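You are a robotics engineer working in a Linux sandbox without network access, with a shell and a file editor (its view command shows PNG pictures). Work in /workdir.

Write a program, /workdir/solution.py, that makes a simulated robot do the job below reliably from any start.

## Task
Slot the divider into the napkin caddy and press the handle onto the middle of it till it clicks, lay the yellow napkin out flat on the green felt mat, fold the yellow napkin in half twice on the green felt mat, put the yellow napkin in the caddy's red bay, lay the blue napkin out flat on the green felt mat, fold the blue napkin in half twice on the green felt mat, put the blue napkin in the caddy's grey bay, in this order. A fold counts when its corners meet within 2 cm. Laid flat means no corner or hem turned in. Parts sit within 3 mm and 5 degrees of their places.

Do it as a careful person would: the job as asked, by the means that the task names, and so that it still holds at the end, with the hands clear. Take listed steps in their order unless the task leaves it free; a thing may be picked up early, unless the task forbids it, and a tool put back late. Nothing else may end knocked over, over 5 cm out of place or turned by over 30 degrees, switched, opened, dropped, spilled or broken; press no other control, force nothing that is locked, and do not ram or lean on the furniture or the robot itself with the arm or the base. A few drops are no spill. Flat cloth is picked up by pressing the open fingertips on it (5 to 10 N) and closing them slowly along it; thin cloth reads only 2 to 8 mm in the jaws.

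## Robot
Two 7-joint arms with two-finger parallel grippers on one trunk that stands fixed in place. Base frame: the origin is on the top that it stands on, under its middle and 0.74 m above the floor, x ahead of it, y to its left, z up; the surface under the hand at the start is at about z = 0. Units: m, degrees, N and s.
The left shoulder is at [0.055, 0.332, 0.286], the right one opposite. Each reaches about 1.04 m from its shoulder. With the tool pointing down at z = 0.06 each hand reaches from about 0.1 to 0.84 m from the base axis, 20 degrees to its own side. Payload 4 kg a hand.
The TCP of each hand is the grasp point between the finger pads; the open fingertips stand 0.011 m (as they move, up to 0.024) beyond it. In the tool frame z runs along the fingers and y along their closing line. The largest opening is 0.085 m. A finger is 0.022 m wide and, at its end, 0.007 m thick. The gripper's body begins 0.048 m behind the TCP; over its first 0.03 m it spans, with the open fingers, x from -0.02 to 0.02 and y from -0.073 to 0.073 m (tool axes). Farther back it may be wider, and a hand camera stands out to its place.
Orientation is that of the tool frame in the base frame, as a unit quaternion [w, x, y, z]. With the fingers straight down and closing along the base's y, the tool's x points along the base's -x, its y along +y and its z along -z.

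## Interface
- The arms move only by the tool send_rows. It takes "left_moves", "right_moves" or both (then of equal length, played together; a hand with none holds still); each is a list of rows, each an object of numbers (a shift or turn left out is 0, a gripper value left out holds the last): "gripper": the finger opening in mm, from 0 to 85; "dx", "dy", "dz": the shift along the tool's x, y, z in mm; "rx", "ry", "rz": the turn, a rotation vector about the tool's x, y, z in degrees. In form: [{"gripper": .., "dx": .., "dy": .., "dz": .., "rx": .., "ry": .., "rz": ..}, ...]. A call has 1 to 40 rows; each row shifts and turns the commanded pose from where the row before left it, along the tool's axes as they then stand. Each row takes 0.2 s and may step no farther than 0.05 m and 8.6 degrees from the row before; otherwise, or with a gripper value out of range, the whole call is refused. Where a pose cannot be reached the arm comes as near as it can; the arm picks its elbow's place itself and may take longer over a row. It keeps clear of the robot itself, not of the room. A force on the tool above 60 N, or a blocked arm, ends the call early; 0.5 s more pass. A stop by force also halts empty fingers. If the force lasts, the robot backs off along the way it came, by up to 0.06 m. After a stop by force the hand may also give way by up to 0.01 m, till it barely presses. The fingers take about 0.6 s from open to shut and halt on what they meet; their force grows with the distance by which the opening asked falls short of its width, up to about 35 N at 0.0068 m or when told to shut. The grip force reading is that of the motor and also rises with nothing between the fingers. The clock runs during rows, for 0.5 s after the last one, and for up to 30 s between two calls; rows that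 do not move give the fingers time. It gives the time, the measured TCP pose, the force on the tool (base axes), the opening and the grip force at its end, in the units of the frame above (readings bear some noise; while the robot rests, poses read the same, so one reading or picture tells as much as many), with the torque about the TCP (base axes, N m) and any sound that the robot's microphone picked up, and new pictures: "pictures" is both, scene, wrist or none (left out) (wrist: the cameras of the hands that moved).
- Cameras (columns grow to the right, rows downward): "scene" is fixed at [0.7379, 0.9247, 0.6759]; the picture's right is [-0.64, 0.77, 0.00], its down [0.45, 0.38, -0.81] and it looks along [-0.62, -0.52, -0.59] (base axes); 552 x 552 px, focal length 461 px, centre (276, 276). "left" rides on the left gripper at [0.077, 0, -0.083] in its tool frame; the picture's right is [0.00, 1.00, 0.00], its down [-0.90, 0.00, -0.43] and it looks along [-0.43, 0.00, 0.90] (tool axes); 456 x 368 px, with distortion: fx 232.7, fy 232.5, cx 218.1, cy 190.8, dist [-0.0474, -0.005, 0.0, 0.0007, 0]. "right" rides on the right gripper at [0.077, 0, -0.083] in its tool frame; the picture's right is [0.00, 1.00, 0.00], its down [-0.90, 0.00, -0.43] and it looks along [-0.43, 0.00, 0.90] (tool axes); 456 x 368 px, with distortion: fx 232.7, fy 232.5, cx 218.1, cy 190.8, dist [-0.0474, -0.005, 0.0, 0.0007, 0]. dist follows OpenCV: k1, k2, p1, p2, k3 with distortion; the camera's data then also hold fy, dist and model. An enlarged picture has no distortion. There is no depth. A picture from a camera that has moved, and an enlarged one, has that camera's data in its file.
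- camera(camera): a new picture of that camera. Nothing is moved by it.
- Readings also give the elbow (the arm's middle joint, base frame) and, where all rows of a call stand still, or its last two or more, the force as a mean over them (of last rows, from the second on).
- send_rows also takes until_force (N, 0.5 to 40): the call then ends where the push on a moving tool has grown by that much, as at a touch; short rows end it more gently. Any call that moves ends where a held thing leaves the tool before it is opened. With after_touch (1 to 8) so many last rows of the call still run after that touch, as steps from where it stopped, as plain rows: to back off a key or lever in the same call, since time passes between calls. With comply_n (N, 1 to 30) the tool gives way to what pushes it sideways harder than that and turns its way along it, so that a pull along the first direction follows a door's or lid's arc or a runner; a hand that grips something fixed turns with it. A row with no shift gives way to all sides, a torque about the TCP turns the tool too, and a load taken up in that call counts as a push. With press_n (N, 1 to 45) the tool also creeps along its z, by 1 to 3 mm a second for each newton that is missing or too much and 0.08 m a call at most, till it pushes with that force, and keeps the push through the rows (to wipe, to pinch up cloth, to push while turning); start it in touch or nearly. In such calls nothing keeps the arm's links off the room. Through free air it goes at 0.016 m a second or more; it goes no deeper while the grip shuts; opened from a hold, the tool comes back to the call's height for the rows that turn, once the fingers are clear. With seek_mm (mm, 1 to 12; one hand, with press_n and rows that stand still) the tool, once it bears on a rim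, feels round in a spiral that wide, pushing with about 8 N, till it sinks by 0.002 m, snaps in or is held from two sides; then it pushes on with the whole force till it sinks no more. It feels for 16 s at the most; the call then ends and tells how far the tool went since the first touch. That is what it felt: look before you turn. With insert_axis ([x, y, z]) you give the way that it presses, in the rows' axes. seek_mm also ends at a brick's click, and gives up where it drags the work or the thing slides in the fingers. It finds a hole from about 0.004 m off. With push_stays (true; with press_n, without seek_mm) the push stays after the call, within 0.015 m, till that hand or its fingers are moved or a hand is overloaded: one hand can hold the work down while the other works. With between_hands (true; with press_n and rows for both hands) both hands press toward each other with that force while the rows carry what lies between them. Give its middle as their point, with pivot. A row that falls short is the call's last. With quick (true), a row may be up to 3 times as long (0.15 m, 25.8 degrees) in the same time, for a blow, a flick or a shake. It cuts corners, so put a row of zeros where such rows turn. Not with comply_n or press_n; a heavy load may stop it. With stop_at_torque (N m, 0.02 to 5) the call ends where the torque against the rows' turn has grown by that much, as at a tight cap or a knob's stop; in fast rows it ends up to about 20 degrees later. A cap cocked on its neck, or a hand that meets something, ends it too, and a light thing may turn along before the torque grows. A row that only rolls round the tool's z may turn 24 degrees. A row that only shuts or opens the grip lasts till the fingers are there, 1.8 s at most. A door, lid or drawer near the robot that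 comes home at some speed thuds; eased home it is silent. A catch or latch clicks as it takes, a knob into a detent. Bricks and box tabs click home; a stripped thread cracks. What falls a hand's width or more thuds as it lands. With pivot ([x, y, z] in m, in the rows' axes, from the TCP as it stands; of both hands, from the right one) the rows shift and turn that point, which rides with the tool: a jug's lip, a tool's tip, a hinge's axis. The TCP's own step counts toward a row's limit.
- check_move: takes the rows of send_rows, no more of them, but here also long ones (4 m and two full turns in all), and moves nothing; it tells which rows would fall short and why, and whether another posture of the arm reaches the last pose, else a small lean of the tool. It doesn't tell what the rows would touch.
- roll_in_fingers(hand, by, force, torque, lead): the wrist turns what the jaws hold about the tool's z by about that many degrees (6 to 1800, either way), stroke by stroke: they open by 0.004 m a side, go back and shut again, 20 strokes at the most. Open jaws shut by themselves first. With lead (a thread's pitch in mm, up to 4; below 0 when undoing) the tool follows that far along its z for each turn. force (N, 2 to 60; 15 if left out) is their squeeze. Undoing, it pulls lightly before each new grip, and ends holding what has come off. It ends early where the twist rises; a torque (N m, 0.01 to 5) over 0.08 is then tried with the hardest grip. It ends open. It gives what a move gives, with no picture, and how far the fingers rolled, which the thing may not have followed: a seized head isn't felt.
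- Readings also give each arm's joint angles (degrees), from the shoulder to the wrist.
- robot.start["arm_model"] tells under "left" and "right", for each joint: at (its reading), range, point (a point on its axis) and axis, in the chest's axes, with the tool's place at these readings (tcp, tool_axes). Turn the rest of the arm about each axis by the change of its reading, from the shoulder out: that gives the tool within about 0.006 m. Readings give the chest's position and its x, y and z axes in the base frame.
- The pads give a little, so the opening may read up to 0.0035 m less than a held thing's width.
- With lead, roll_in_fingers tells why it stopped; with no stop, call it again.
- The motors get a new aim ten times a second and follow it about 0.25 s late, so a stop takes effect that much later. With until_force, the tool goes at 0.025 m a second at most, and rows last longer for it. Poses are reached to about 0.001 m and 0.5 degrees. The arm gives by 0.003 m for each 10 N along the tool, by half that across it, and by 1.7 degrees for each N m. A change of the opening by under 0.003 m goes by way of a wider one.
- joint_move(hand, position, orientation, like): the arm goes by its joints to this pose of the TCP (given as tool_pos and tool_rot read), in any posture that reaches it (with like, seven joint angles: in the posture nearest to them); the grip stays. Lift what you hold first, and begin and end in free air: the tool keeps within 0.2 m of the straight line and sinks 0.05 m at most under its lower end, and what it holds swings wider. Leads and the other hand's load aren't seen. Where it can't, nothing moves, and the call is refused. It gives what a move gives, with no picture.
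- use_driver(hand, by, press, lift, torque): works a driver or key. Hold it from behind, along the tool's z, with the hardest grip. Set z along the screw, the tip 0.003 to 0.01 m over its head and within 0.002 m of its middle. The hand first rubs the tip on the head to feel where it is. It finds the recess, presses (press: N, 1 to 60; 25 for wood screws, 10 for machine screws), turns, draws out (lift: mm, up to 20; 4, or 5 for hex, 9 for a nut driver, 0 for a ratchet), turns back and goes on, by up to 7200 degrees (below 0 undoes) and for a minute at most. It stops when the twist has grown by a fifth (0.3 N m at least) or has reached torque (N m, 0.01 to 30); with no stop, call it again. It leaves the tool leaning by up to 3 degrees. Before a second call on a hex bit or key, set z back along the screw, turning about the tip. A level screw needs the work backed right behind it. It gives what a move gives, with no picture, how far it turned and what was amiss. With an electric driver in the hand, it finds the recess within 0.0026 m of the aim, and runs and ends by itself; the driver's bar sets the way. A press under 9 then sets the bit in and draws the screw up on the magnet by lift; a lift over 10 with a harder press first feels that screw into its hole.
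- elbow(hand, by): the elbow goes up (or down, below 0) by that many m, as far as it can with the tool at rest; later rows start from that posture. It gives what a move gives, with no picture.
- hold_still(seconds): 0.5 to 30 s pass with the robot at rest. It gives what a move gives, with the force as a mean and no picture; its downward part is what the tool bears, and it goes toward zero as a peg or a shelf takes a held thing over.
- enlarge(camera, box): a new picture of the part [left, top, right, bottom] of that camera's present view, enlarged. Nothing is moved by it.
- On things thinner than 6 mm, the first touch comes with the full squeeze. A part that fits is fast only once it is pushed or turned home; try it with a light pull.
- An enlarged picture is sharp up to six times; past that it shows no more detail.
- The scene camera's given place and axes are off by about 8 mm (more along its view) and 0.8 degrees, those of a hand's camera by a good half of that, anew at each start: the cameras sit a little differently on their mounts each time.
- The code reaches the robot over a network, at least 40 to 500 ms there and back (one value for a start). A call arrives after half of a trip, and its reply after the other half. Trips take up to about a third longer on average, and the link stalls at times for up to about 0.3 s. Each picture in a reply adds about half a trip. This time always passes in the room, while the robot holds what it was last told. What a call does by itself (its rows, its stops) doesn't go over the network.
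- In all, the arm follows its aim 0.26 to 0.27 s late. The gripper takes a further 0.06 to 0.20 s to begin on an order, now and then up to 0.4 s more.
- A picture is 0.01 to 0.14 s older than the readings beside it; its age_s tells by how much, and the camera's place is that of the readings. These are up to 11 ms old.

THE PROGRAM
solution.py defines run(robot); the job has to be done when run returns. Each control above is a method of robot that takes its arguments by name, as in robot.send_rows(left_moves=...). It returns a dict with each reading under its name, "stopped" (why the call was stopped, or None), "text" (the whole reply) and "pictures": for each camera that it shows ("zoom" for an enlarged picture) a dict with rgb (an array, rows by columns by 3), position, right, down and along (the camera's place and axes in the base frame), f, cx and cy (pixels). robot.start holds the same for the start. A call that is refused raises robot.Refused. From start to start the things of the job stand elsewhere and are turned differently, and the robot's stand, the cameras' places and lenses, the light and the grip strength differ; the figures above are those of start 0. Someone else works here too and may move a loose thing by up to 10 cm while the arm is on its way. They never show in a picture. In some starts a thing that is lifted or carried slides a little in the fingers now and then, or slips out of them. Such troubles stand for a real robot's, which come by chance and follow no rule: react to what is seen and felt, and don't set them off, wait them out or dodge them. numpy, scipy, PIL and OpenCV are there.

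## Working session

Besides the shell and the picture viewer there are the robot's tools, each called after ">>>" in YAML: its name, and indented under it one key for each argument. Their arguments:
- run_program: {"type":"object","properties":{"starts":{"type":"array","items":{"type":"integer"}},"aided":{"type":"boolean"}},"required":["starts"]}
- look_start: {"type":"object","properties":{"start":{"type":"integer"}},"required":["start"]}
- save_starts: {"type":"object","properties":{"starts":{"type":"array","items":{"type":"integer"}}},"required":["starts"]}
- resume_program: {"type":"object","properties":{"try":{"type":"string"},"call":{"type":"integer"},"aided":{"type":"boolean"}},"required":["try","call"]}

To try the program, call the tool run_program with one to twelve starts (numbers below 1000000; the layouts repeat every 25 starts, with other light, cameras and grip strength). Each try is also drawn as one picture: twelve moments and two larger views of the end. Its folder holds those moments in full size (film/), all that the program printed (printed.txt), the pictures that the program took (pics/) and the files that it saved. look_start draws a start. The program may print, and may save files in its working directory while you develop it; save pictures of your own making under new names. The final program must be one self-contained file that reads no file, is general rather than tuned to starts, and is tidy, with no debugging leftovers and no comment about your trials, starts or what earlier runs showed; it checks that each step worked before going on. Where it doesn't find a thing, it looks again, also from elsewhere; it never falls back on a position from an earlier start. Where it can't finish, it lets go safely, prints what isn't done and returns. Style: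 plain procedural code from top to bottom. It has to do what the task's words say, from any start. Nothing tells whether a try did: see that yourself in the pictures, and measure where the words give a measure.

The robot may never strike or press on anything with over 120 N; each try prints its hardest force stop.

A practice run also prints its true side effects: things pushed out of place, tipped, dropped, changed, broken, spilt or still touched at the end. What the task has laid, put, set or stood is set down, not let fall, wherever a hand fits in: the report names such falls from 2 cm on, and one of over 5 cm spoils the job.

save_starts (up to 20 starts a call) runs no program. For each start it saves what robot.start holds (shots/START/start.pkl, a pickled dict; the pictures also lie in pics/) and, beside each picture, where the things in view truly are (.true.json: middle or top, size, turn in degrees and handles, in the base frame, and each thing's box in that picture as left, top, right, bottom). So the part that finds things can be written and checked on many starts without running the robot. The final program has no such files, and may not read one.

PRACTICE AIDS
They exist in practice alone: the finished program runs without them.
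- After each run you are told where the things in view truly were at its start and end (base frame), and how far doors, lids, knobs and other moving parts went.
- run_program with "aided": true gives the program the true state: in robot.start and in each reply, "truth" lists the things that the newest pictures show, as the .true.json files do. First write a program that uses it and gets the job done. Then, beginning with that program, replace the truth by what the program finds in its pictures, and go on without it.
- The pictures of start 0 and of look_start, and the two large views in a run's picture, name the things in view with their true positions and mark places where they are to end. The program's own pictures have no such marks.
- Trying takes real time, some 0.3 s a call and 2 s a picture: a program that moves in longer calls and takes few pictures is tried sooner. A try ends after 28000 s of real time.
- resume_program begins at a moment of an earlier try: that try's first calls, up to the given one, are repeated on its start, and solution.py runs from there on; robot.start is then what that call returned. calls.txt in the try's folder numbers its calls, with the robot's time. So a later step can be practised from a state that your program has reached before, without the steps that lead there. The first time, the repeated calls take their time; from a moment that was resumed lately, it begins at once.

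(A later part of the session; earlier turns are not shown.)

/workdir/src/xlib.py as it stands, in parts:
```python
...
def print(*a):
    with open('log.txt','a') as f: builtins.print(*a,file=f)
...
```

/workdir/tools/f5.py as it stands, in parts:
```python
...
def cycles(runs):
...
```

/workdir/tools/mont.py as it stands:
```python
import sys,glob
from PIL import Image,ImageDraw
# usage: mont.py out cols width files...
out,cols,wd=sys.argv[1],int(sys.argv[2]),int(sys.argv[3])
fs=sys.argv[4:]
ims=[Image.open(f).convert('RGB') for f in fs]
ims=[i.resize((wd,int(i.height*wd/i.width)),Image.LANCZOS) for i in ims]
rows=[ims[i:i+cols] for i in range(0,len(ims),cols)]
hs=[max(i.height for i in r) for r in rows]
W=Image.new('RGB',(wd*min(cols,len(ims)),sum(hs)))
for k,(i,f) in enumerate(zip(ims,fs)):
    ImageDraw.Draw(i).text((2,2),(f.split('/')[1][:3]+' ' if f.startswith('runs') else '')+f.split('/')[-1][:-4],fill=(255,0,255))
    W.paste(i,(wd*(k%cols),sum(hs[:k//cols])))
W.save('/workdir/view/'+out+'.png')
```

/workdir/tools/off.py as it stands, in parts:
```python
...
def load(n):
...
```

View /workdir/view/a.png

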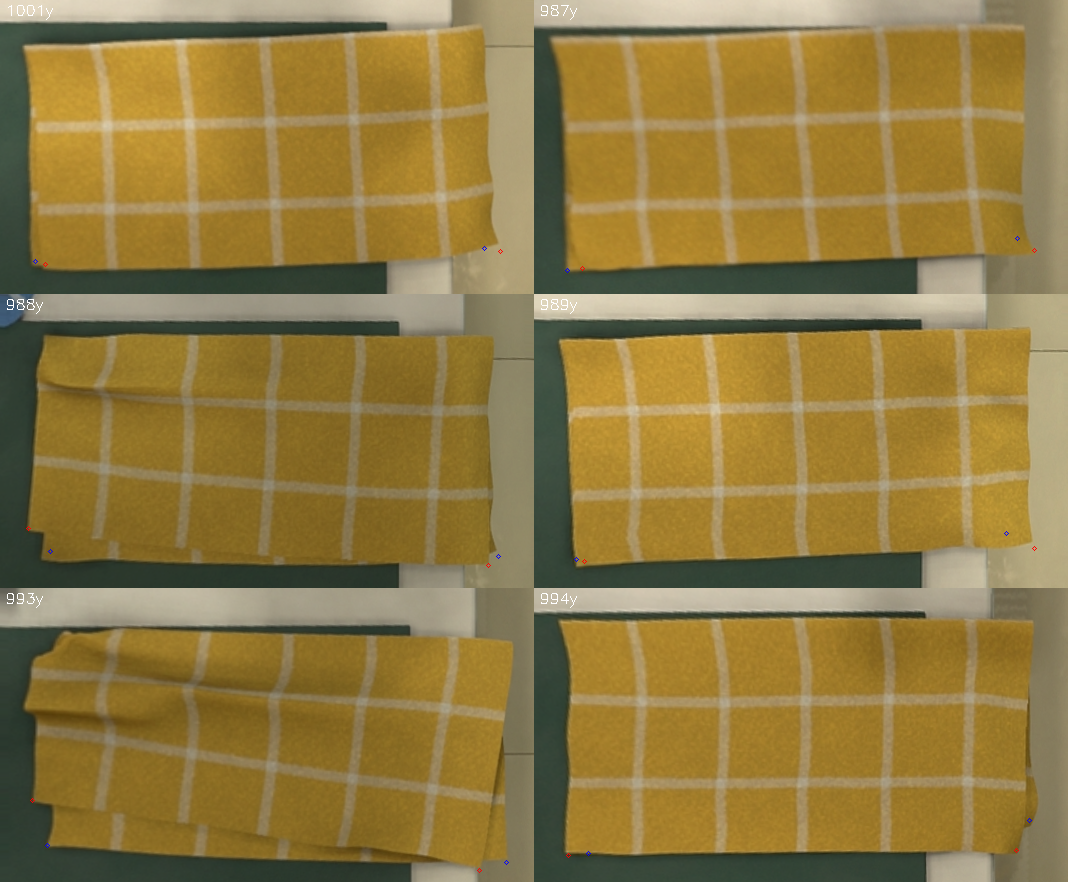

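```bash
cd /workdir && cat > /tmp/v2.py <<'E'
import sys; sys.path.insert(0,'/workdir/tools')
from f5 import *
rows=[]
for c in cycles(['074','075','086','087','093']):
    if 'F1' not in c: continue
    n0,n=c['flat'][0],c['F1'][0];f=c['F1'][1];fl=c['flat'][1]
    L=[l for l in open(c['r']+'/calls.log') if n0<int(l.split()[0])<n]
    w=[re.findall(r'[LR] ([-\d.,]+) w([\d.]+) F([-\d.,]+)',l) for l in L if 'shut' in l or 'first_fold>move' in l]
    if not w or len(w[0])<2: continue
    # pinch position relative to the true hems
    pl,pr=[np.array(eval(w[0][i][0]))[:2] for i in (0,1)]
    ml,mr=(fl[0]+fl[1])[:2]/2,(fl[2]+fl[3])[:2]/2
    rows.append((c['cls'],(f[3]-f[2])[1],'%s %s L %3d,%3d R %3d,%3d'%(c['id'],c['cls'],*(f[0]-f[1])[:2],*(f[3]-f[2])[:2])+' pinch L %3d,%3d R %3d,%3d '%(*(pl-ml),*(pr-mr))+' '.join('/'.join(x[1] for x in k) for k in w)+' F '+' '.join(x[2] for x in w[1])))
for r in sorted(rows): print(r[2])
E
python3 /tmp/v2.py
```

```text
995y e L  10,  2 R   6, -4 pinch L   0,-16 R  -5, 22 1.8/2.0 1.8/2.0 1.8/2.0 F -0.1,0.6,-0.1 -0.2,0.0,-0.7
980y e L  -2, 11 R   1, -3 pinch L   0,-18 R  -4, 19 3.9/2.0 1.9/2.0 1.9/2.0 F -1.1,0.0,0.0 1.0,-0.3,0.0
962y e L   1,  8 R   7, -1 pinch L  -1,-20 R  -5, 16 2.0/1.8 2.0/1.8 2.0/1.8 F -0.1,-0.1,0.6 0.0,-0.3,-0.3
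987y e L  10,  7 R   9, -1 pinch L   2,-22 R  -4, 18 3.3/3.2 2.0/2.0 2.0/2.0 F -0.2,-0.7,0.1 0.9,0.2,-0.2
902y e L   5,  3 R   8,  0 pinch L   0,-17 R  -1, 20 2.5/2.2 2.5/2.2 2.5/2.2 F 0.2,-0.6,-0.3 0.0,0.5,0.0
945y e L  18,  3 R   9,  0 pinch L   3,-19 R   0, 19 2.2/2.0 2.2/2.0 2.2/2.0 F 0.7,-0.1,-0.9 0.9,-0.9,-0.2
969y e L   3,  5 R   5,  0 pinch L   0,-22 R  -3, 19 2.1/4.8 2.1/1.9 2.1/1.9 F -0.7,0.7,-0.1 -0.2,0.9,-0.1
900y e L   4,  9 R   8,  1 pinch L   2,-21 R   0, 20 2.1/2.2 2.1/2.2 2.1/2.2 F -0.3,0.4,-0.6 0.9,-0.2,-0.3
905y e L   3,  8 R   8,  1 pinch L   0,-21 R  -1, 21 2.1/2.4 2.1/2.4 2.1/2.4 F 0.6,0.2,0.5 0.4,-0.1,-0.2
924y e L   3,  8 R   4,  1 pinch L   2,-22 R   0, 20 1.9/2.0 1.9/2.0 1.9/2.0 F -0.7,-0.7,0.5 -0.2,0.6,-0.5
932y e L   9,  1 R   6,  1 pinch L   1,-18 R  -2, 19 1.9/2.0 1.9/2.0 1.9/2.0 F -0.3,-0.1,0.2 -1.0,-0.3,-0.3
939y e L   4,  3 R   7,  1 pinch L   1,-20 R  -1, 17 3.3/1.9 2.4/1.9 2.4/1.9 F -0.5,-0.3,0.9 0.4,-0.5,-0.5
989y e L  17,  9 R   5,  1 pinch L   1,-19 R  -3, 17 3.4/1.9 1.9/1.9 1.9/1.9 F 0.4,-0.5,0.3 0.1,-0.6,-0.1
1001y e L  10,  2 R   6,  2 pinch L   2,-22 R  -2, 18 2.4/2.3 2.4/2.3 2.4/2.3 F 0.5,0.6,-0.3 1.0,-1.2,-0.3
929y e L   8,  0 R  12,  2 pinch L   0,-21 R   0, 19 2.0/2.1 2.0/2.1 2.0/2.1 F 0.4,0.6,0.4 -0.8,-0.5,-0.3
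991y e L  -3,  2 R   3,  2 pinch L   0,-16 R  -1, 21 2.5/2.4 2.5/2.4 2.5/2.4 F 0.0,0.1,0.0 0.7,0.0,0.1
1000y e L  -1, 11 R   1,  3 pinch L   0,-17 R   0, 18 4.3/2.1 2.1/2.1 2.1/2.1 F -0.2,-0.5,0.2 0.0,0.0,0.6
921y e L   8,  0 R  10,  4 pinch L   2,-20 R  -1, 20 2.8/2.3 2.5/2.3 2.5/2.3 F 0.2,-0.2,-1.6 -0.4,-0.7,-0.2
964y e L   5,  4 R  10,  5 pinch L   3,-20 R  -3, 19 1.9/4.3 1.9/1.9 1.9/1.9 F 0.0,0.2,0.4 0.2,-0.3,0.6
970y e L  19,  7 R  10,  8 pinch L   2,-21 R  -3, 16 4.4/4.4 2.3/1.9 2.3/1.9 F -0.1,0.2,-0.2 0.0,-0.2,-0.8
993y o L -16,  5 R  -9,-27 pinch L   0,-21 R  -5, 20 3.2/3.0 2.3/2.3 2.3/2.3 F 0.0,0.3,-0.5 0.5,-1.1,0.3
971y o L -27, 75 R -33,-17 pinch L   0,-19 R   0, 21 3.9/4.4 2.0/2.2 2.0/2.2 F -1.9,-0.5,-0.6 1.2,0.0,0.2
984y o L -10, 11 R -14,-16 pinch L  -1,-21 R  -3, 18 2.8/3.2 2.8/2.2 2.8/2.2 F -0.2,0.6,0.2 0.2,-0.2,-0.2
988y o L  -6,  5 R -13,-14 pinch L  -1,-20 R  -3, 18 1.9/2.7 1.9/2.7 1.9/2.7 F 0.7,0.0,-0.1 0.1,-0.6,-0.4
942y o L  -7,  8 R  -7, -5 pinch L   0,-18 R   1, 21 2.1/2.1 2.1/2.1 2.1/2.1 F 1.1,-0.4,0.6 0.0,0.1,-1.2
903y o L   3,  3 R   5, -2 pinch L   1,-21 R   0, 21 2.2/2.3 2.2/2.3 2.2/2.3 F -0.9,0.0,-0.5 0.3,-0.3,-0.6
940y o L  -1,  7 R   0, -2 pinch L   0,-24 R  -1, 17 2.7/2.3 2.3/2.3 2.3/2.3 F -1.2,0.5,-0.3 -0.5,0.8,-0.7
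966y o L   5, 13 R  -3, -2 pinch L  -1,-20 R  -3, 20 2.6/2.5 2.6/2.5 2.6/2.5 F -0.1,0.0,-0.1 0.2,-0.8,0.4
990y o L   0,  8 R  -5, -2 pinch L   2,-25 R   0, 18 2.2/2.7 2.2/1.7 2.2/1.7 F -1.9,0.3,-0.3 1.6,1.3,-0.4
944y o L  -2, 15 R  -6, -1 pinch L   0,-18 R   0, 20 2.1/1.7 2.1/1.7 2.1/1.7 F 0.0,0.6,0.7 0.1,-0.2,0.2
973y o L   5,  4 R   0, -1 pinch L   0,-20 R  -3, 20 2.2/2.1 2.2/2.1 2.2/2.1 F -0.5,0.3,0.8 -0.7,0.0,-0.2
967y o L  -1,  5 R  -6,  0 pinch L  -3,-18 R  -1, 19 2.1/4.0 2.1/1.7 2.1/1.7 F -0.5,-0.7,-0.7 0.2,0.3,-0.6
974y o L   1,  7 R  -4,  0 pinch L   0,-17 R  -1, 23 2.7/2.5 2.7/2.5 2.7/2.5 F -0.8,-0.8,-0.1 0.7,0.3,-0.1
978y o L   3,  6 R   0,  0 pinch L   0,-22 R  -4, 19 4.0/5.1 2.2/2.3 2.2/2.3 F -0.3,-0.6,-0.4 0.3,-0.2,-0.2
908y o L  -1, 13 R  -3,  1 pinch L   0,-21 R   1, 17 2.3/2.3 2.3/2.3 2.3/2.3 F 0.2,-0.5,-0.7 -0.2,1.1,0.1
994y o L  -8, 18 R -12,  1 pinch L   1,-19 R   0, 18 1.9/1.9 1.9/1.9 1.9/1.9 F 0.1,0.2,-0.1 -0.9,-0.1,-0.7
911y o L   1, 12 R   2,  2 pinch L   2,-22 R   3, 17 2.1/2.2 2.1/2.2 2.1/2.2 F 0.6,0.0,-0.9 -0.3,-0.3,-0.8
968y o L -14, 73 R -27,  2 pinch L   0,-18 R   0, 18 5.1/2.2 2.1/2.2 2.1/2.2 F -0.5,-0.6,-0.2 -0.3,1.3,0.2
977y o L   0, 11 R   1,  2 pinch L   0,-22 R  -4, 17 2.9/3.7 2.3/2.1 2.3/2.1 F 0.2,0.2,-0.5 0.8,-0.3,-1.0
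992y o L  -8,  9 R   1,  2 pinch L   0,-21 R   0, 19 3.7/1.9 2.0/1.9 2.0/1.9 F 0.4,0.8,0.2 0.4,-0.3,0.3
938y o L   6, 13 R  -4,  3 pinch L   0,-22 R   1, 15 2.6/2.1 2.6/2.1 2.6/2.1 F 0.4,1.3,0.6 0.0,0.4,0.5
965y o L   1,  7 R  -2,  5 pinch L   0,-20 R  -2, 17 2.0/2.2 2.0/2.2 2.0/2.2 F 0.3,0.0,0.0 -0.6,-0.3,-0.3
909y o L  -7, 74 R -23, 23 pinch L   0,-21 R  -3, 18 3.9/2.6 2.0/2.6 2.0/2.6 F -0.8,0.7,-0.3 0.8,-0.1,0.8
```

```bash
cd /workdir && cat > /tmp/v3.py <<'E'
import sys; sys.path.insert(0,'/workdir/tools')
from f5 import *
for c in cycles(sys.argv[1:]):
    if 'BAY' not in c or 'PU' not in c: continue
    st=pickle.load(open(c['r']+'/state_%03d.pkl'%c['F2'][0],'rb'));fr=st['front']*1000
    t=c['id']+' '+c['cls']
    for k in ('F2','PU','L','BAY'):
        if k not in c: continue
        d=c[k][1].copy();x=d[2,0]-fr;neg=d[2,0]>st['caddy'][0][0]*1000-60 and d[2,1]<st['caddy'][0][1]*1000;d=d-d[2]*[1,1,0]
        if k in('BAY','L'): d=np.c_[d[:,1],-d[:,0],d[:,2]]*([-1,-1,1] if neg else 1)
        t+='|%s%s '%(k,' ov%d'%x if k=='PU' else '')+' '.join('%3d,%3d,%3d'%tuple(p) for p in d[[0,1,3]])+' z%d'%d[2,2]
    print(t)
E
python3 /tmp/v3.py 087 093; python3 tools/mont.py a 6 200 $(for s in 987 989 1001 990; do for k in fold2 pushed shut hang laid bay; do ls runs/093_start$s/d/*_$k.png | tail -n $([ $k = fold2 ] && echo 9 || echo 1) | head -n 1; done; done 2>/dev/null)
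```

```text
974y o|F2  -6,  2,  4  -1, -5,  6   3,  0,  4 z5|PU ov11  13,  1,-17   5, -3,-27  -3,  2,-33 z-32|BAY   0, -1, 18   2, -2, 13  -6,-14,  7 z7
975y e|F2  -5,  8, 16  -8,  5,  4 -13,  7,  4 z3|PU ov22  11,  9,-19  -4,  7,-25  -7, 10,-18 z-33|L -28, 25, 65   0, 24, 36  -4, 19, 18 z16|BAY  -6,  7, 20  -9,  6,  7 -20,  2,  7 z7
978y o|F2  -6,  3,  6   1, -3,  5  -4,  0,  4 z5|PU ov25   0,  5, -6   2, -2,-18  -7,  2,-18 z-18|L  -7,  2, 45  -5, -3, 49   4, -1, 35 z42|BAY  -6,  3, 11   1, -2, 10  -3,  1,  7 z10
980y e|F2  -9,  3,  6  -1,-11,  9   1, -4,  5 z7|PU ov21  -8,  3,  0  -1, -9, -1  -1, -4, -5 z-4|L -19,  5, 36 -14, -6, 40  -3, -2, 32 z37|BAY  -9,  3, 11  -1, -8, 13  -2, -2, 10 z11
982y e|F2  -1, -4,  5  -7,-30,  6  -7,  6,  4 z4|PU ov23   1, -6,-13  -1,-26, -6 -12,  8,-16 z-19|L  -6,  4, 50 -10,-24, 44   1,  4, 25 z45|BAY  -4, -1,  8  -8,-24, 11 -13,  9,  7 z7
983y e|F2  -5,  2, 11  -3, -1,  5  -7,  1,  4 z4|PU ov17  -1,  2,  5  -2, -1, -5  -6,  0, -4 z-8|L -23,  0, 43  -7,  1, 33   7, -3, 18 z37|BAY  -8,  3, 19  -4,  0,  7  -7,  1,  7 z7
984y o|F2   5,  8,  5  19, -1,  4   4,  0,  4 z5|PU ov15   7,  7,-19   9, -2,-33   0,  1,-18 z-17|L   6, 10, 57  14, -1, 35  18,-10, 27 z42|BAY   7, 11, 10  16,  0,  7   1, -3,  7 z7
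1000y e|F2  -7,  5, 12   0, -5,  9   4, -1,  8 z7|PU ov18  10,  3, -4  12, -6,-11   2, -2,-26 z-24|L -11,  5, 53  -7,  0, 44   0, -2, 37 z40|BAY  -3,  5, 13   2, -1, 10   1, -5,  7 z8
1001y e|F2  -3,  9,  9  -3,  3,  6 -12,  6,  4 z5|PU ov26  -1, 11,  4  -2,  5, -1 -16, 10,  0 z-6|L -11, 15, 41  -4,  8, 41   1,  7, 27 z46|BAY -15, 16, 13 -10, 10,  8 -18,  5,  7 z7
987y e|F2  -2,  1, 12  -2, -8,  6 -10, -2,  4 z5|PU ov22   5,  1,-11  -1, -7,-17  -7, -5,-10 z-19|L  -9,  5, 54  -1, -1, 51   1, -1, 30 z50|BAY  -9, 12, 10  -5,  3,  7 -21,  4,  7 z7
988y o|F2  -6, 12,  6   4,  8,  5   5, -3,  4 z4|PU ov23   2, 14, -9   8,  7,-17   2, -2,-19 z-16|L  -2, 12, 46   2,  8, 51   1, -1, 47 z45|BAY -10, 17, 10   1, 11, 10   2, -1,  7 z8
989y e|F2  -7,  3, 19   1, -2,  6  -5,  0,  4 z5|PU ov20   7,  5, -7   1, -2,-23  -7, -1,-21 z-23|L -11,  3, 55   2,  1, 52  -9,-13, 26 z47|BAY  -8,  4, 32   1,  4, 21 -10,-12,  6 z20
990y o|F2   0,  2,  7   3, -4,  8   2, -1,  4 z4|PU ov-16  19, -4,  1   8, -1,  4   1, -1,  1 z1|BAY   4, 19,  1   1,  8,  4   1,  1,  1 z1
991y e|F2 -10,  4,  9  -4,  4,  9  -4,  3,  4 z4|PU ov30  -3,  5, -9   1,  5,-13  -3,  3,-16 z-19|L  -6,  3, 49  -1,  4, 52  -2,  6, 45 z53|BAY -13,  5, 12  -5,  6, 12  -4,  4,  7 z7
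992y o|F2  -4,  2,  4   4, -8, 10  -1,  0,  4 z4|PU ov22  -2,  3,-10   7, -7, -7  -2,  1,-11 z-12|L  -2,  7, 42   1, -6, 47   5,  1, 41 z45|BAY  -8,  4,  7  -1, -6, 13  -1,  0,  7 z8
993y o|F2  -9,  7,  8  10,  1, 12   9,-20,  4 z4|PU ov25  -4, 10,  1  12,  0,  1   2,-18, -9 z-8|L  -4,  9, 43   2,  1, 54  -6,-16, 47 z43|BAY -15, 14, 16   5,  3,  9   0,-17,  7 z7
994y o|F2  -1, 10,  4  15, -8,  5   9,  3,  4 z5|PU ov17  -3, 10, -5  14, -9, -4   4,  3, -9 z-2|L  -1, 16, 32   5, -5, 51   4,  6, 40 z38|BAY -12, 13,  7   9, -4,  8   4,  6,  7 z8
995y e|F2 -10, -6, 14  -4, -5,  5  -6,  2,  4 z4|PU ov22  -5, -3,  6  -3, -4, -7  -7,  1,-11 z-11|L -10, -3, 43  -2, -2, 47   9,  0, 32 z50|BAY -11, -2, 19  -4, -3,  9  -7,  3,  7 z7
```

View /workdir/view/a.png

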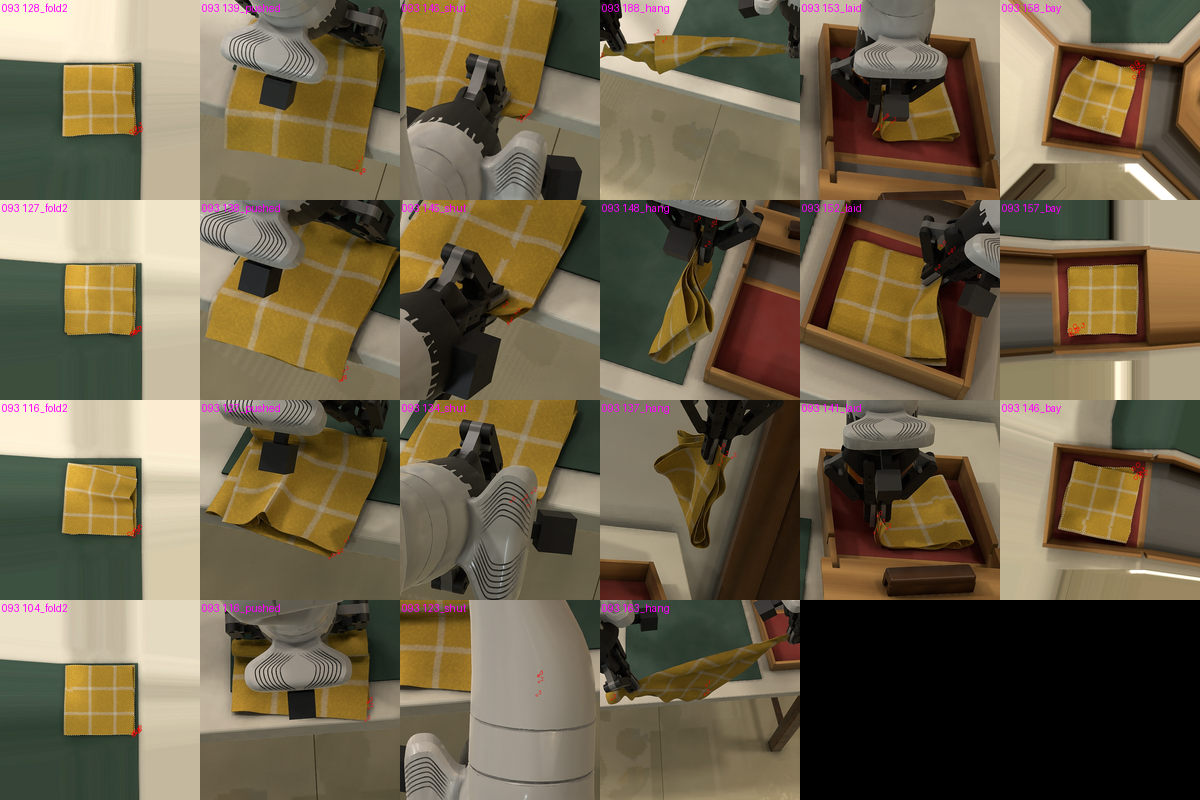

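```bash
cd /workdir && sed -n 14,60p runs/093_start986/calls.log | cut -c1-230; python3 tools/mont.py a 6 220 $(ls runs/093_start986/d/*_pick.png | head -n 12)
```

```text
24 63.5 move [14]  L 82.8,718.8,79.9 w22.1 F-0.1,-1.6,7.0 j33/-26  
25 65.4 let_go>set_grip [2]  L 82.8,718.9,79.9 w45.4 F0.2,-0.9,-0.1 j33/-26  
26 67.6 let_go>move [7]  L 82.0,720.6,152.4 w45.4 F-0.7,-0.3,0.3 j26/-30  
27 72.0 advance>look_at_napkin>travel [18]  L 199.0,721.6,242.9 w85.3 F-0.2,0.2,0.0 j30/-61 R 350.7,-99.5,244.4 w85.2 F0.3,-0.6,-0.5 j12/22  
28 74.8 advance>look_at_napkin>travel [] {'hand': 'left', 'by': 0.15} L 199.0,721.5,243.1 w85.3 F0.4,-0.4,-0.4 j18/-8  {'left hand out of reach, approached as far as the arm can': 'row 1'}
30 79.4 look_at_napkin>look_down>travel [15]  L 199.3,720.3,242.9 w85.3 F0.0,-0.1,-0.2 j18/-8 R 255.2,184.7,283.5 w85.2 F0.2,0.8,-0.1 j33/30  
33 85.5 pinch>touch_down>travel [17]  L 252.6,261.6,112.5 w44.1 F0.2,-1.0,0.0 j17/-29 R 395.2,167.9,111.0 w44.4 F0.3,0.6,-0.4 j54/20  
34 87.9 pinch>touch_down>move [8]  L 241.1,264.5,32.4 w44.1 F-0.5,0.1,0.3 j33/-14 R 392.4,168.2,31.2 w44.4 F0.1,-0.2,-0.8 j59/19  
35 89.2 pinch>touch_down>press_down [3] {'press_n': 6} L 240.2,265.5,26.9 w44.4 F0.8,-0.8,2.8 j34/-13 R 391.3,170.0,27.2 w44.4 F1.3,-1.2,4.8 j59/19  
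36 90.5 pinch>touch_down>press_down [3] {'press_n': 6} L 240.2,265.6,26.7 w44.4 F-0.1,0.1,6.0 j34/-13 R 390.9,170.4,27.1 w44.9 F1.0,-1.0,6.6 j59/19  
37 97.9 spread_by_pair>pinch>shut [5] {'press_n': 6} L 240.1,265.2,28.9 w2.3 F0.9,0.1,3.7 j33/-13 R 391.1,171.2,30.0 w4.2 F1.0,0.2,6.9 j59/19  
38 99.8 <lambda>>spread_by_pair>move [19]  L 250.4,266.9,124.4 w0.1 F-0.1,0.3,-0.1 j15/-33 R 390.9,170.2,117.6 w3.6 F-1.9,1.4,0.7 j52/19 stopped in row 6 (left hand): the held thing left the tool; the commanded pose is now the mea
39 101.9 <genexpr>>attempt>clear_hands [9]  L 182.8,268.0,123.8 w0.1 F1.3,-1.0,0.1 j11/-55 R 314.2,168.0,116.4 w3.6 F0.3,-0.2,0.2 j46/18  {'left hand out of reach, approached as far as the arm can': 'row 6 (row 6: joint 4 at its e
40 104.4 <genexpr>>attempt>clear_hands [7]  L 177.9,266.0,125.5 w0.1 F-0.3,0.1,0.6 j30/-87 R 308.8,168.1,115.2 w3.6 F-0.2,-0.2,-0.1 j46/18  
41 108.7 <genexpr>>attempt>clear_hands [18] {'until_force': 6} R 308.8,168.0,36.4 w3.1 F0.4,0.5,2.5 j53/15  
42 110.4 attempt>clear_hands>set_grip [2]  L 177.8,266.0,125.5 w24.6 F-0.5,-0.5,0.4 j30/-87  
43 112.0 attempt>clear_hands>set_grip [2]  R 308.5,167.8,36.2 w28.3 F0.6,0.0,0.0 j53/15  
44 115.1 <genexpr>>attempt>clear_hands [12]  L 177.6,266.2,185.0 w24.6 F0.0,-0.2,-1.1 j30/-109 R 308.3,168.4,182.2 w28.3 F0.0,0.2,-0.4 j41/19  
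45 119.4 <genexpr>>attempt>clear_hands [] {'hand': 'left', 'position': [0.2, 0.72, 0.244], 'like': [-70.23547487721423, 17.903262503609948, -0.0, 97.05543799024373, 3.508175547950822e-15, 65.04129950614632, -70.23547487721423], 'o
46 122.8 look_at_napkin>look_down>travel [13]  L 199.8,720.1,244.1 w84.8 F-0.3,0.1,0.0 j33/-68 R 252.3,183.1,283.7 w85.0 F-0.2,0.7,0.2 j32/26  
47 125.5 look_at_napkin>look_down>travel [] {'hand': 'left', 'by': 0.15} L 199.9,720.1,244.1 w84.8 F-0.1,0.1,0.3 j18/-14  {'left hand out of reach, approached as far as the arm can': 'row 1'}
50 131.5 pinch>touch_down>travel [19]  L 315.1,167.8,144.2 w43.8 F-0.4,-0.4,-0.5 j25/-23 R 350.8,-100.6,243.7 w44.0 F0.9,0.0,0.8 j12/15  
51 134.1 pinch>touch_down>move [9]  L 305.5,171.7,32.3 w43.8 F0.3,-0.1,-0.3 j35/-22  
52 135.4 pinch>touch_down>press_down [3] {'press_n': 6} L 304.4,171.4,26.7 w43.8 F0.1,-0.4,1.8 j36/-21  
53 136.8 pinch>touch_down>press_down [3] {'press_n': 6} L 304.8,171.0,25.1 w43.8 F0.7,0.8,5.1 j36/-21  
54 139.8 trail>pinch>shut [5] {'press_n': 6} L 304.8,171.7,29.8 w5.0 F-1.0,-1.4,9.6 j36/-22  
55 143.7 <lambda>>trail>move [24]  L 301.7,331.8,401.0 w0.0 F-0.1,0.1,-0.9 j5/-1 stopped in row 17 (left hand): the held thing left the tool; the commanded pose is now the measured one 
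56 145.1 attempt>clear_hands>set_grip [2]  L 302.0,333.0,400.6 w24.9 F-0.5,-0.2,0.1 j5/-1  
57 147.2 <genexpr>>attempt>clear_hands [7]  L 302.1,333.0,400.5 w24.9 F-0.5,-0.4,-0.1 j5/-1 R 350.9,-100.8,243.6 w44.0 F-1.1,-0.1,-0.1 j12/15  
58 152.1 look_at_napkin>look_down>travel [19]  L 198.2,720.2,243.2 w84.5 F-0.1,-0.1,0.3 j19/-17 R 203.0,173.0,284.5 w85.1 F-0.4,0.1,0.3 j29/20  
61 156.7 pinch>touch_down>travel [12]  L 301.2,397.0,141.0 w44.1 F0.2,-0.1,0.9 j16/-24 R 349.8,-100.5,244.2 w44.4 F-0.2,-0.4,0.0 j12/6  
62 159.2 pinch>touch_down>move [9]  L 292.7,401.5,29.7 w44.1 F1.0,-0.1,-0.1 j33/-17  
63 160.6 pinch>touch_down>press_down [3] {'press_n': 6} L 292.9,401.7,27.5 w44.1 F0.5,0.0,6.6 j33/-16  
64 167.9 trail>pinch>shut [5] {'press_n': 6} L 292.0,401.8,30.1 w2.8 F-1.2,-1.1,6.7 j33/-17  
65 171.2 <lambda>>trail>move [24]  L 300.6,370.2,309.7 w0.0 F0.1,-0.4,0.4 j5/-13 stopped in row 13 (left hand): the held thing left the tool; the commanded pose is now the measured one 
66 172.5 attempt>clear_hands>set_grip [2]  L 300.6,370.4,309.6 w24.9 F0.9,-0.6,-0.1 j5/-13  
67 174.7 <genexpr>>attempt>clear_hands [7]  L 300.7,370.4,309.6 w24.9 F-0.8,0.4,0.5 j5/-13 R 349.8,-100.1,244.1 w44.4 F-0.7,0.3,-0.1 j12/6  
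68 178.5 look_at_napkin>look_down>travel [15]  L 285.6,472.8,345.6 w85.1 F0.1,-0.2,0.0 j6/-3 R 349.8,-100.0,244.0 w85.2 F-0.3,0.3,0.5 j12/6  
71 183.6 pinch>touch_down>travel [14]  L 319.6,369.8,114.2 w43.9 F0.6,-0.4,-0.1 j18/-4 R 195.5,264.7,113.4 w44.4 F0.2,0.8,-0.2 j41/9  
72 186.0 pinch>touch_down>move [8]  L 318.2,368.5,31.1 w43.9 F-0.4,0.3,-0.9 j32/-5 R 197.5,269.5,31.5 w44.4 F0.3,0.2,1.3 j50/7  
73 187.3 pinch>touch_down>press_down [3] {'press_n': 6} L 318.2,367.8,27.4 w44.5 F-0.3,0.2,6.1 j32/-5 R 198.0,270.2,28.2 w44.4 F-1.2,-1.4,1.1 j51/7  
74 188.7 pinch>touch_down>press_down [3] {'press_n': 6} L 318.1,367.7,27.4 w44.5 F0.1,-0.5,5.3 j32/-5 R 198.3,270.8,28.0 w44.4 F-1.4,-2.3,3.5 j51/7  
75 190.0 pinch>touch_down>press_down [3] {'press_n': 6} L 318.1,367.7,27.4 w44.5 F-0.7,-0.3,5.9 j32/-5 R 198.3,270.9,27.9 w44.7 F-0.8,-3.3,5.3 j51/7  
76 197.3 spread_by_pair>pinch>shut [5] {'press_n': 6} L 318.4,367.7,29.7 w2.9 F-0.7,0.4,6.3 j32/-5 R 198.5,272.6,31.5 w6.5 F-1.4,0.8,5.9 j50/8  
77 200.0 <lambda>>spread_by_pair>move [19]  L 369.8,386.0,214.7 w1.6 F-1.7,-2.1,-1.7 j12/-2 R 259.9,245.8,102.6 w3.2 F-1.0,1.6,-8.7 j46/1 stopped in row 10 (right hand): the arm was blocked; the commanded pose is now the measured 
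78 202.4 <genexpr>>attempt>clear_hands [8]  L 302.6,386.8,213.5 w1.6 F-0.5,-1.7,-1.6 j4/0 R 202.2,244.5,100.4 w2.7 F8.7,3.8,-13.6 j44/2  {'stops so far': 1}
79 210.6 <genexpr>>attempt>clear_hands [38] {'until_force': 6} L 302.8,386.3,43.2 w1.6 F-0.8,0.5,-0.8 j29/-2 R 193.7,245.2,43.9 w2.7 F0.3,-0.2,2.3 j49/2 stopped in row 37 (right hand): the force on the tool changed by as much as w
```

View /workdir/view/a.png

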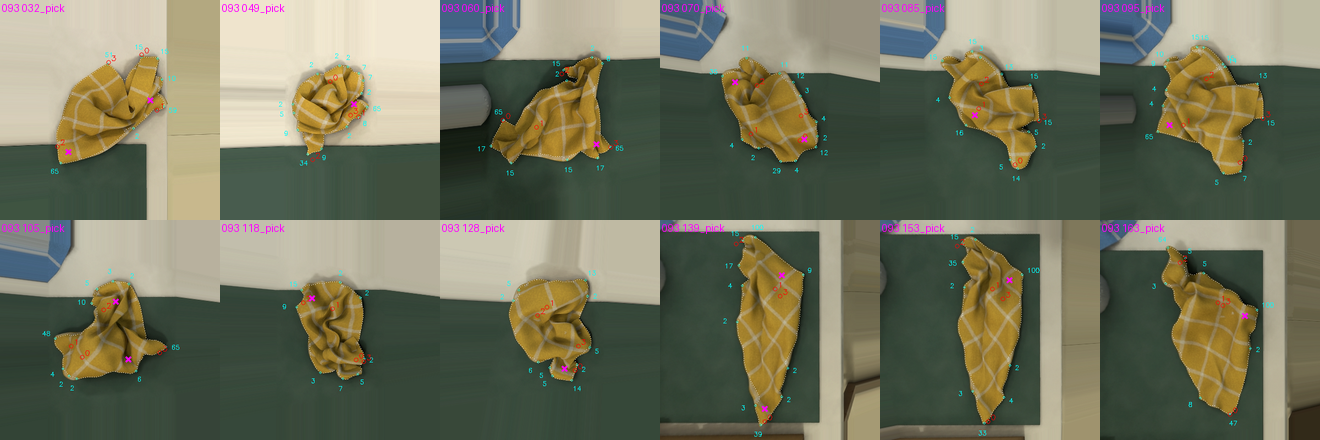

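```bash
cd /workdir && for r in runs/0[5-9]*; do n=$(grep -c "left the tool" $r/calls.log 2>/dev/null); b=$(grep -c "blocked" $r/calls.log 2>/dev/null); [ "$n" != 0 -o "$b" != 0 ] && echo -n "$(basename $r):$n/$b "; done; echo; ls -d runs/0[5-9]* | wc -l; grep -B1 "left the tool" runs/093_start986/calls.log | cut -c1-130; sed -n '77,78p;113,115p' runs/093_start986/calls.txt | cut -c1-400; grep "^11[0-3] " runs/093_start986/calls.log | cut -c1-250
```

```text
050_start400:1/0 050_start401:1/0 050_start408:3/0 050_start411:1/0 050_start413:1/0 050_start421:1/0 065_start408:1/0 067_start503:1/0 067_start506:1/0 067_start510:2/0 067_start512:2/0 067_start514:3/0 067_start523:2/0 068_start503:1/0 068_start506:2/0 068_start520:1/0 068_start523:1/0 069_start503:2/0 071_start601:1/0 071_start603:1/0 071_start604:1/0 071_start605:2/0 071_start609:1/0 071_start611:1/0 071_start618:1/0 071_start619:1/0 071_start624:1/0 072_start701:1/0 073_start806:1/0 073_start808:1/0 073_start811:1/0 073_start817:1/0 073_start821:1/0 074_start901:1/0 075_start927:1/0 081_start931:/ 087_start974:1/0 087_start976:1/0 088_start969:1/0 093_start986:9/2 
161
37 97.9 spread_by_pair>pinch>shut [5] {'press_n': 6} L 240.1,265.2,28.9 w2.3 F0.9,0.1,3.7 j33/-13 R 391.1,171.2,30.0 w4.2 F1.0,0.2
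38 99.8 <lambda>>spread_by_pair>move [19]  L 250.4,266.9,124.4 w0.1 F-0.1,0.3,-0.1 j15/-33 R 390.9,170.2,117.6 w3.6 F-1.9,1.4,0.7 
--
54 139.8 trail>pinch>shut [5] {'press_n': 6} L 304.8,171.7,29.8 w5.0 F-1.0,-1.4,9.6 j36/-22  
55 143.7 <lambda>>trail>move [24]  L 301.7,331.8,401.0 w0.0 F-0.1,0.1,-0.9 j5/-1 stopped in row 17 (left hand): the held thing lef
--
64 167.9 trail>pinch>shut [5] {'press_n': 6} L 292.0,401.8,30.1 w2.8 F-1.2,-1.1,6.7 j33/-17  
65 171.2 <lambda>>trail>move [24]  L 300.6,370.2,309.7 w0.0 F0.1,-0.4,0.4 j5/-13 stopped in row 13 (left hand): the held thing lef
--
89 236.2 trail>pinch>shut [5] {'press_n': 6} L 222.4,331.4,31.5 w3.7 F-1.4,-1.2,7.0 j35/-3  {'stops so far': 1}
90 238.1 <lambda>>trail>move [22]  L 228.8,330.5,119.4 w0.1 F-0.9,-0.2,-1.2 j15/-23 stopped in row 6 (left hand): the held thing l
--
99 266.9 trail>pinch>shut [5] {'press_n': 6} L 172.7,355.4,28.7 w1.8 F0.4,-1.2,5.4 j46/-11  {'stops so far': 1}
100 269.8 <lambda>>trail>move [23]  L 251.1,354.0,292.4 w0.0 F0.2,0.8,1.3 j4/-29 stopped in row 12 (left hand): the held thing lef
--
122 344.9 trail>pinch>shut [5] {'press_n': 6} L 253.2,266.1,31.4 w4.7 F0.5,-1.5,6.0 j37/-12  {'stops so far': 2}
123 347.1 <lambda>>trail>move [24]  L 265.1,285.5,189.0 w0.0 F-0.6,-1.3,0.7 j7/-11 stopped in row 8 (left hand): the held thing le
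--
143 394.6 pinch>touch_down>press_down [3] {'press_n': 6} L 286.7,574.0,24.7 w45.0 F-0.5,-0.6,7.4 j34/0 R 318.4,333.6,27.4 w44.8 F1
144 396.3 spread_by_pair>pinch>shut [5] {'press_n': 6} L 286.6,574.5,27.0 w22.3 F0.0,0.1,1.2 j33/0 R 315.8,334.8,29.7 w19.8 F-0.6,
--
157 437.1 trail>pinch>shut [5] {'press_n': 6} L 325.8,336.7,30.0 w3.7 F-0.2,-0.6,7.1 j38/-34  {'stops so far': 2}
158 439.1 <lambda>>trail>move [24]  L 327.3,331.0,162.3 w0.0 F0.4,-0.6,0.2 j16/-41 stopped in row 7 (left hand): the held thing le
--
167 460.9 trail>pinch>shut [5] {'press_n': 6} L 349.9,370.9,31.1 w2.9 F-1.3,-1.8,6.0 j37/-28  {'stops so far': 2}
168 464.3 <lambda>>trail>move [24]  L 308.6,362.2,331.7 w0.6 F0.9,-0.9,0.9 j6/-31 stopped in row 14 (left hand): the held thing le
77 200.0 s send_rows
78 202.4 s send_rows
113 318.7 s send_rows
114 320.2 s send_rows
115 323.4 s send_rows
110 306.3 <lambda>>spread_by_pair>move [18]  L 352.4,360.1,237.9 w2.3 F-0.7,0.2,-0.1 j6/-4 R 309.1,251.5,126.4 w1.7 F-5.5,2.6,-10.0 j53/23 stopped in row 11 (right hand): the arm was blocked; the commanded pose is now the measured one {'stops so far'
111 308.5 <genexpr>>attempt>clear_hands [7]  L 301.8,359.7,236.8 w2.3 F0.6,-0.1,-0.3 j0/-3 R 267.0,249.3,131.9 w1.7 F0.1,0.2,-0.3 j49/22  {'stops so far': 2}
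112 317.1 <genexpr>>attempt>clear_hands [40] {'until_force': 6} L 300.3,361.8,49.1 w2.3 F0.1,1.2,0.8 j27/-6 R 268.2,252.4,47.2 w1.7 F0.0,-1.1,2.3 j56/20 stopped in row 40 (right hand): the force on the tool changed by as much as was asked; the comman
113 318.7 attempt>clear_hands>set_grip [2]  L 300.2,361.7,49.1 w27.7 F-1.2,-0.4,-0.2 j27/-6  {'stops so far': 2}
```

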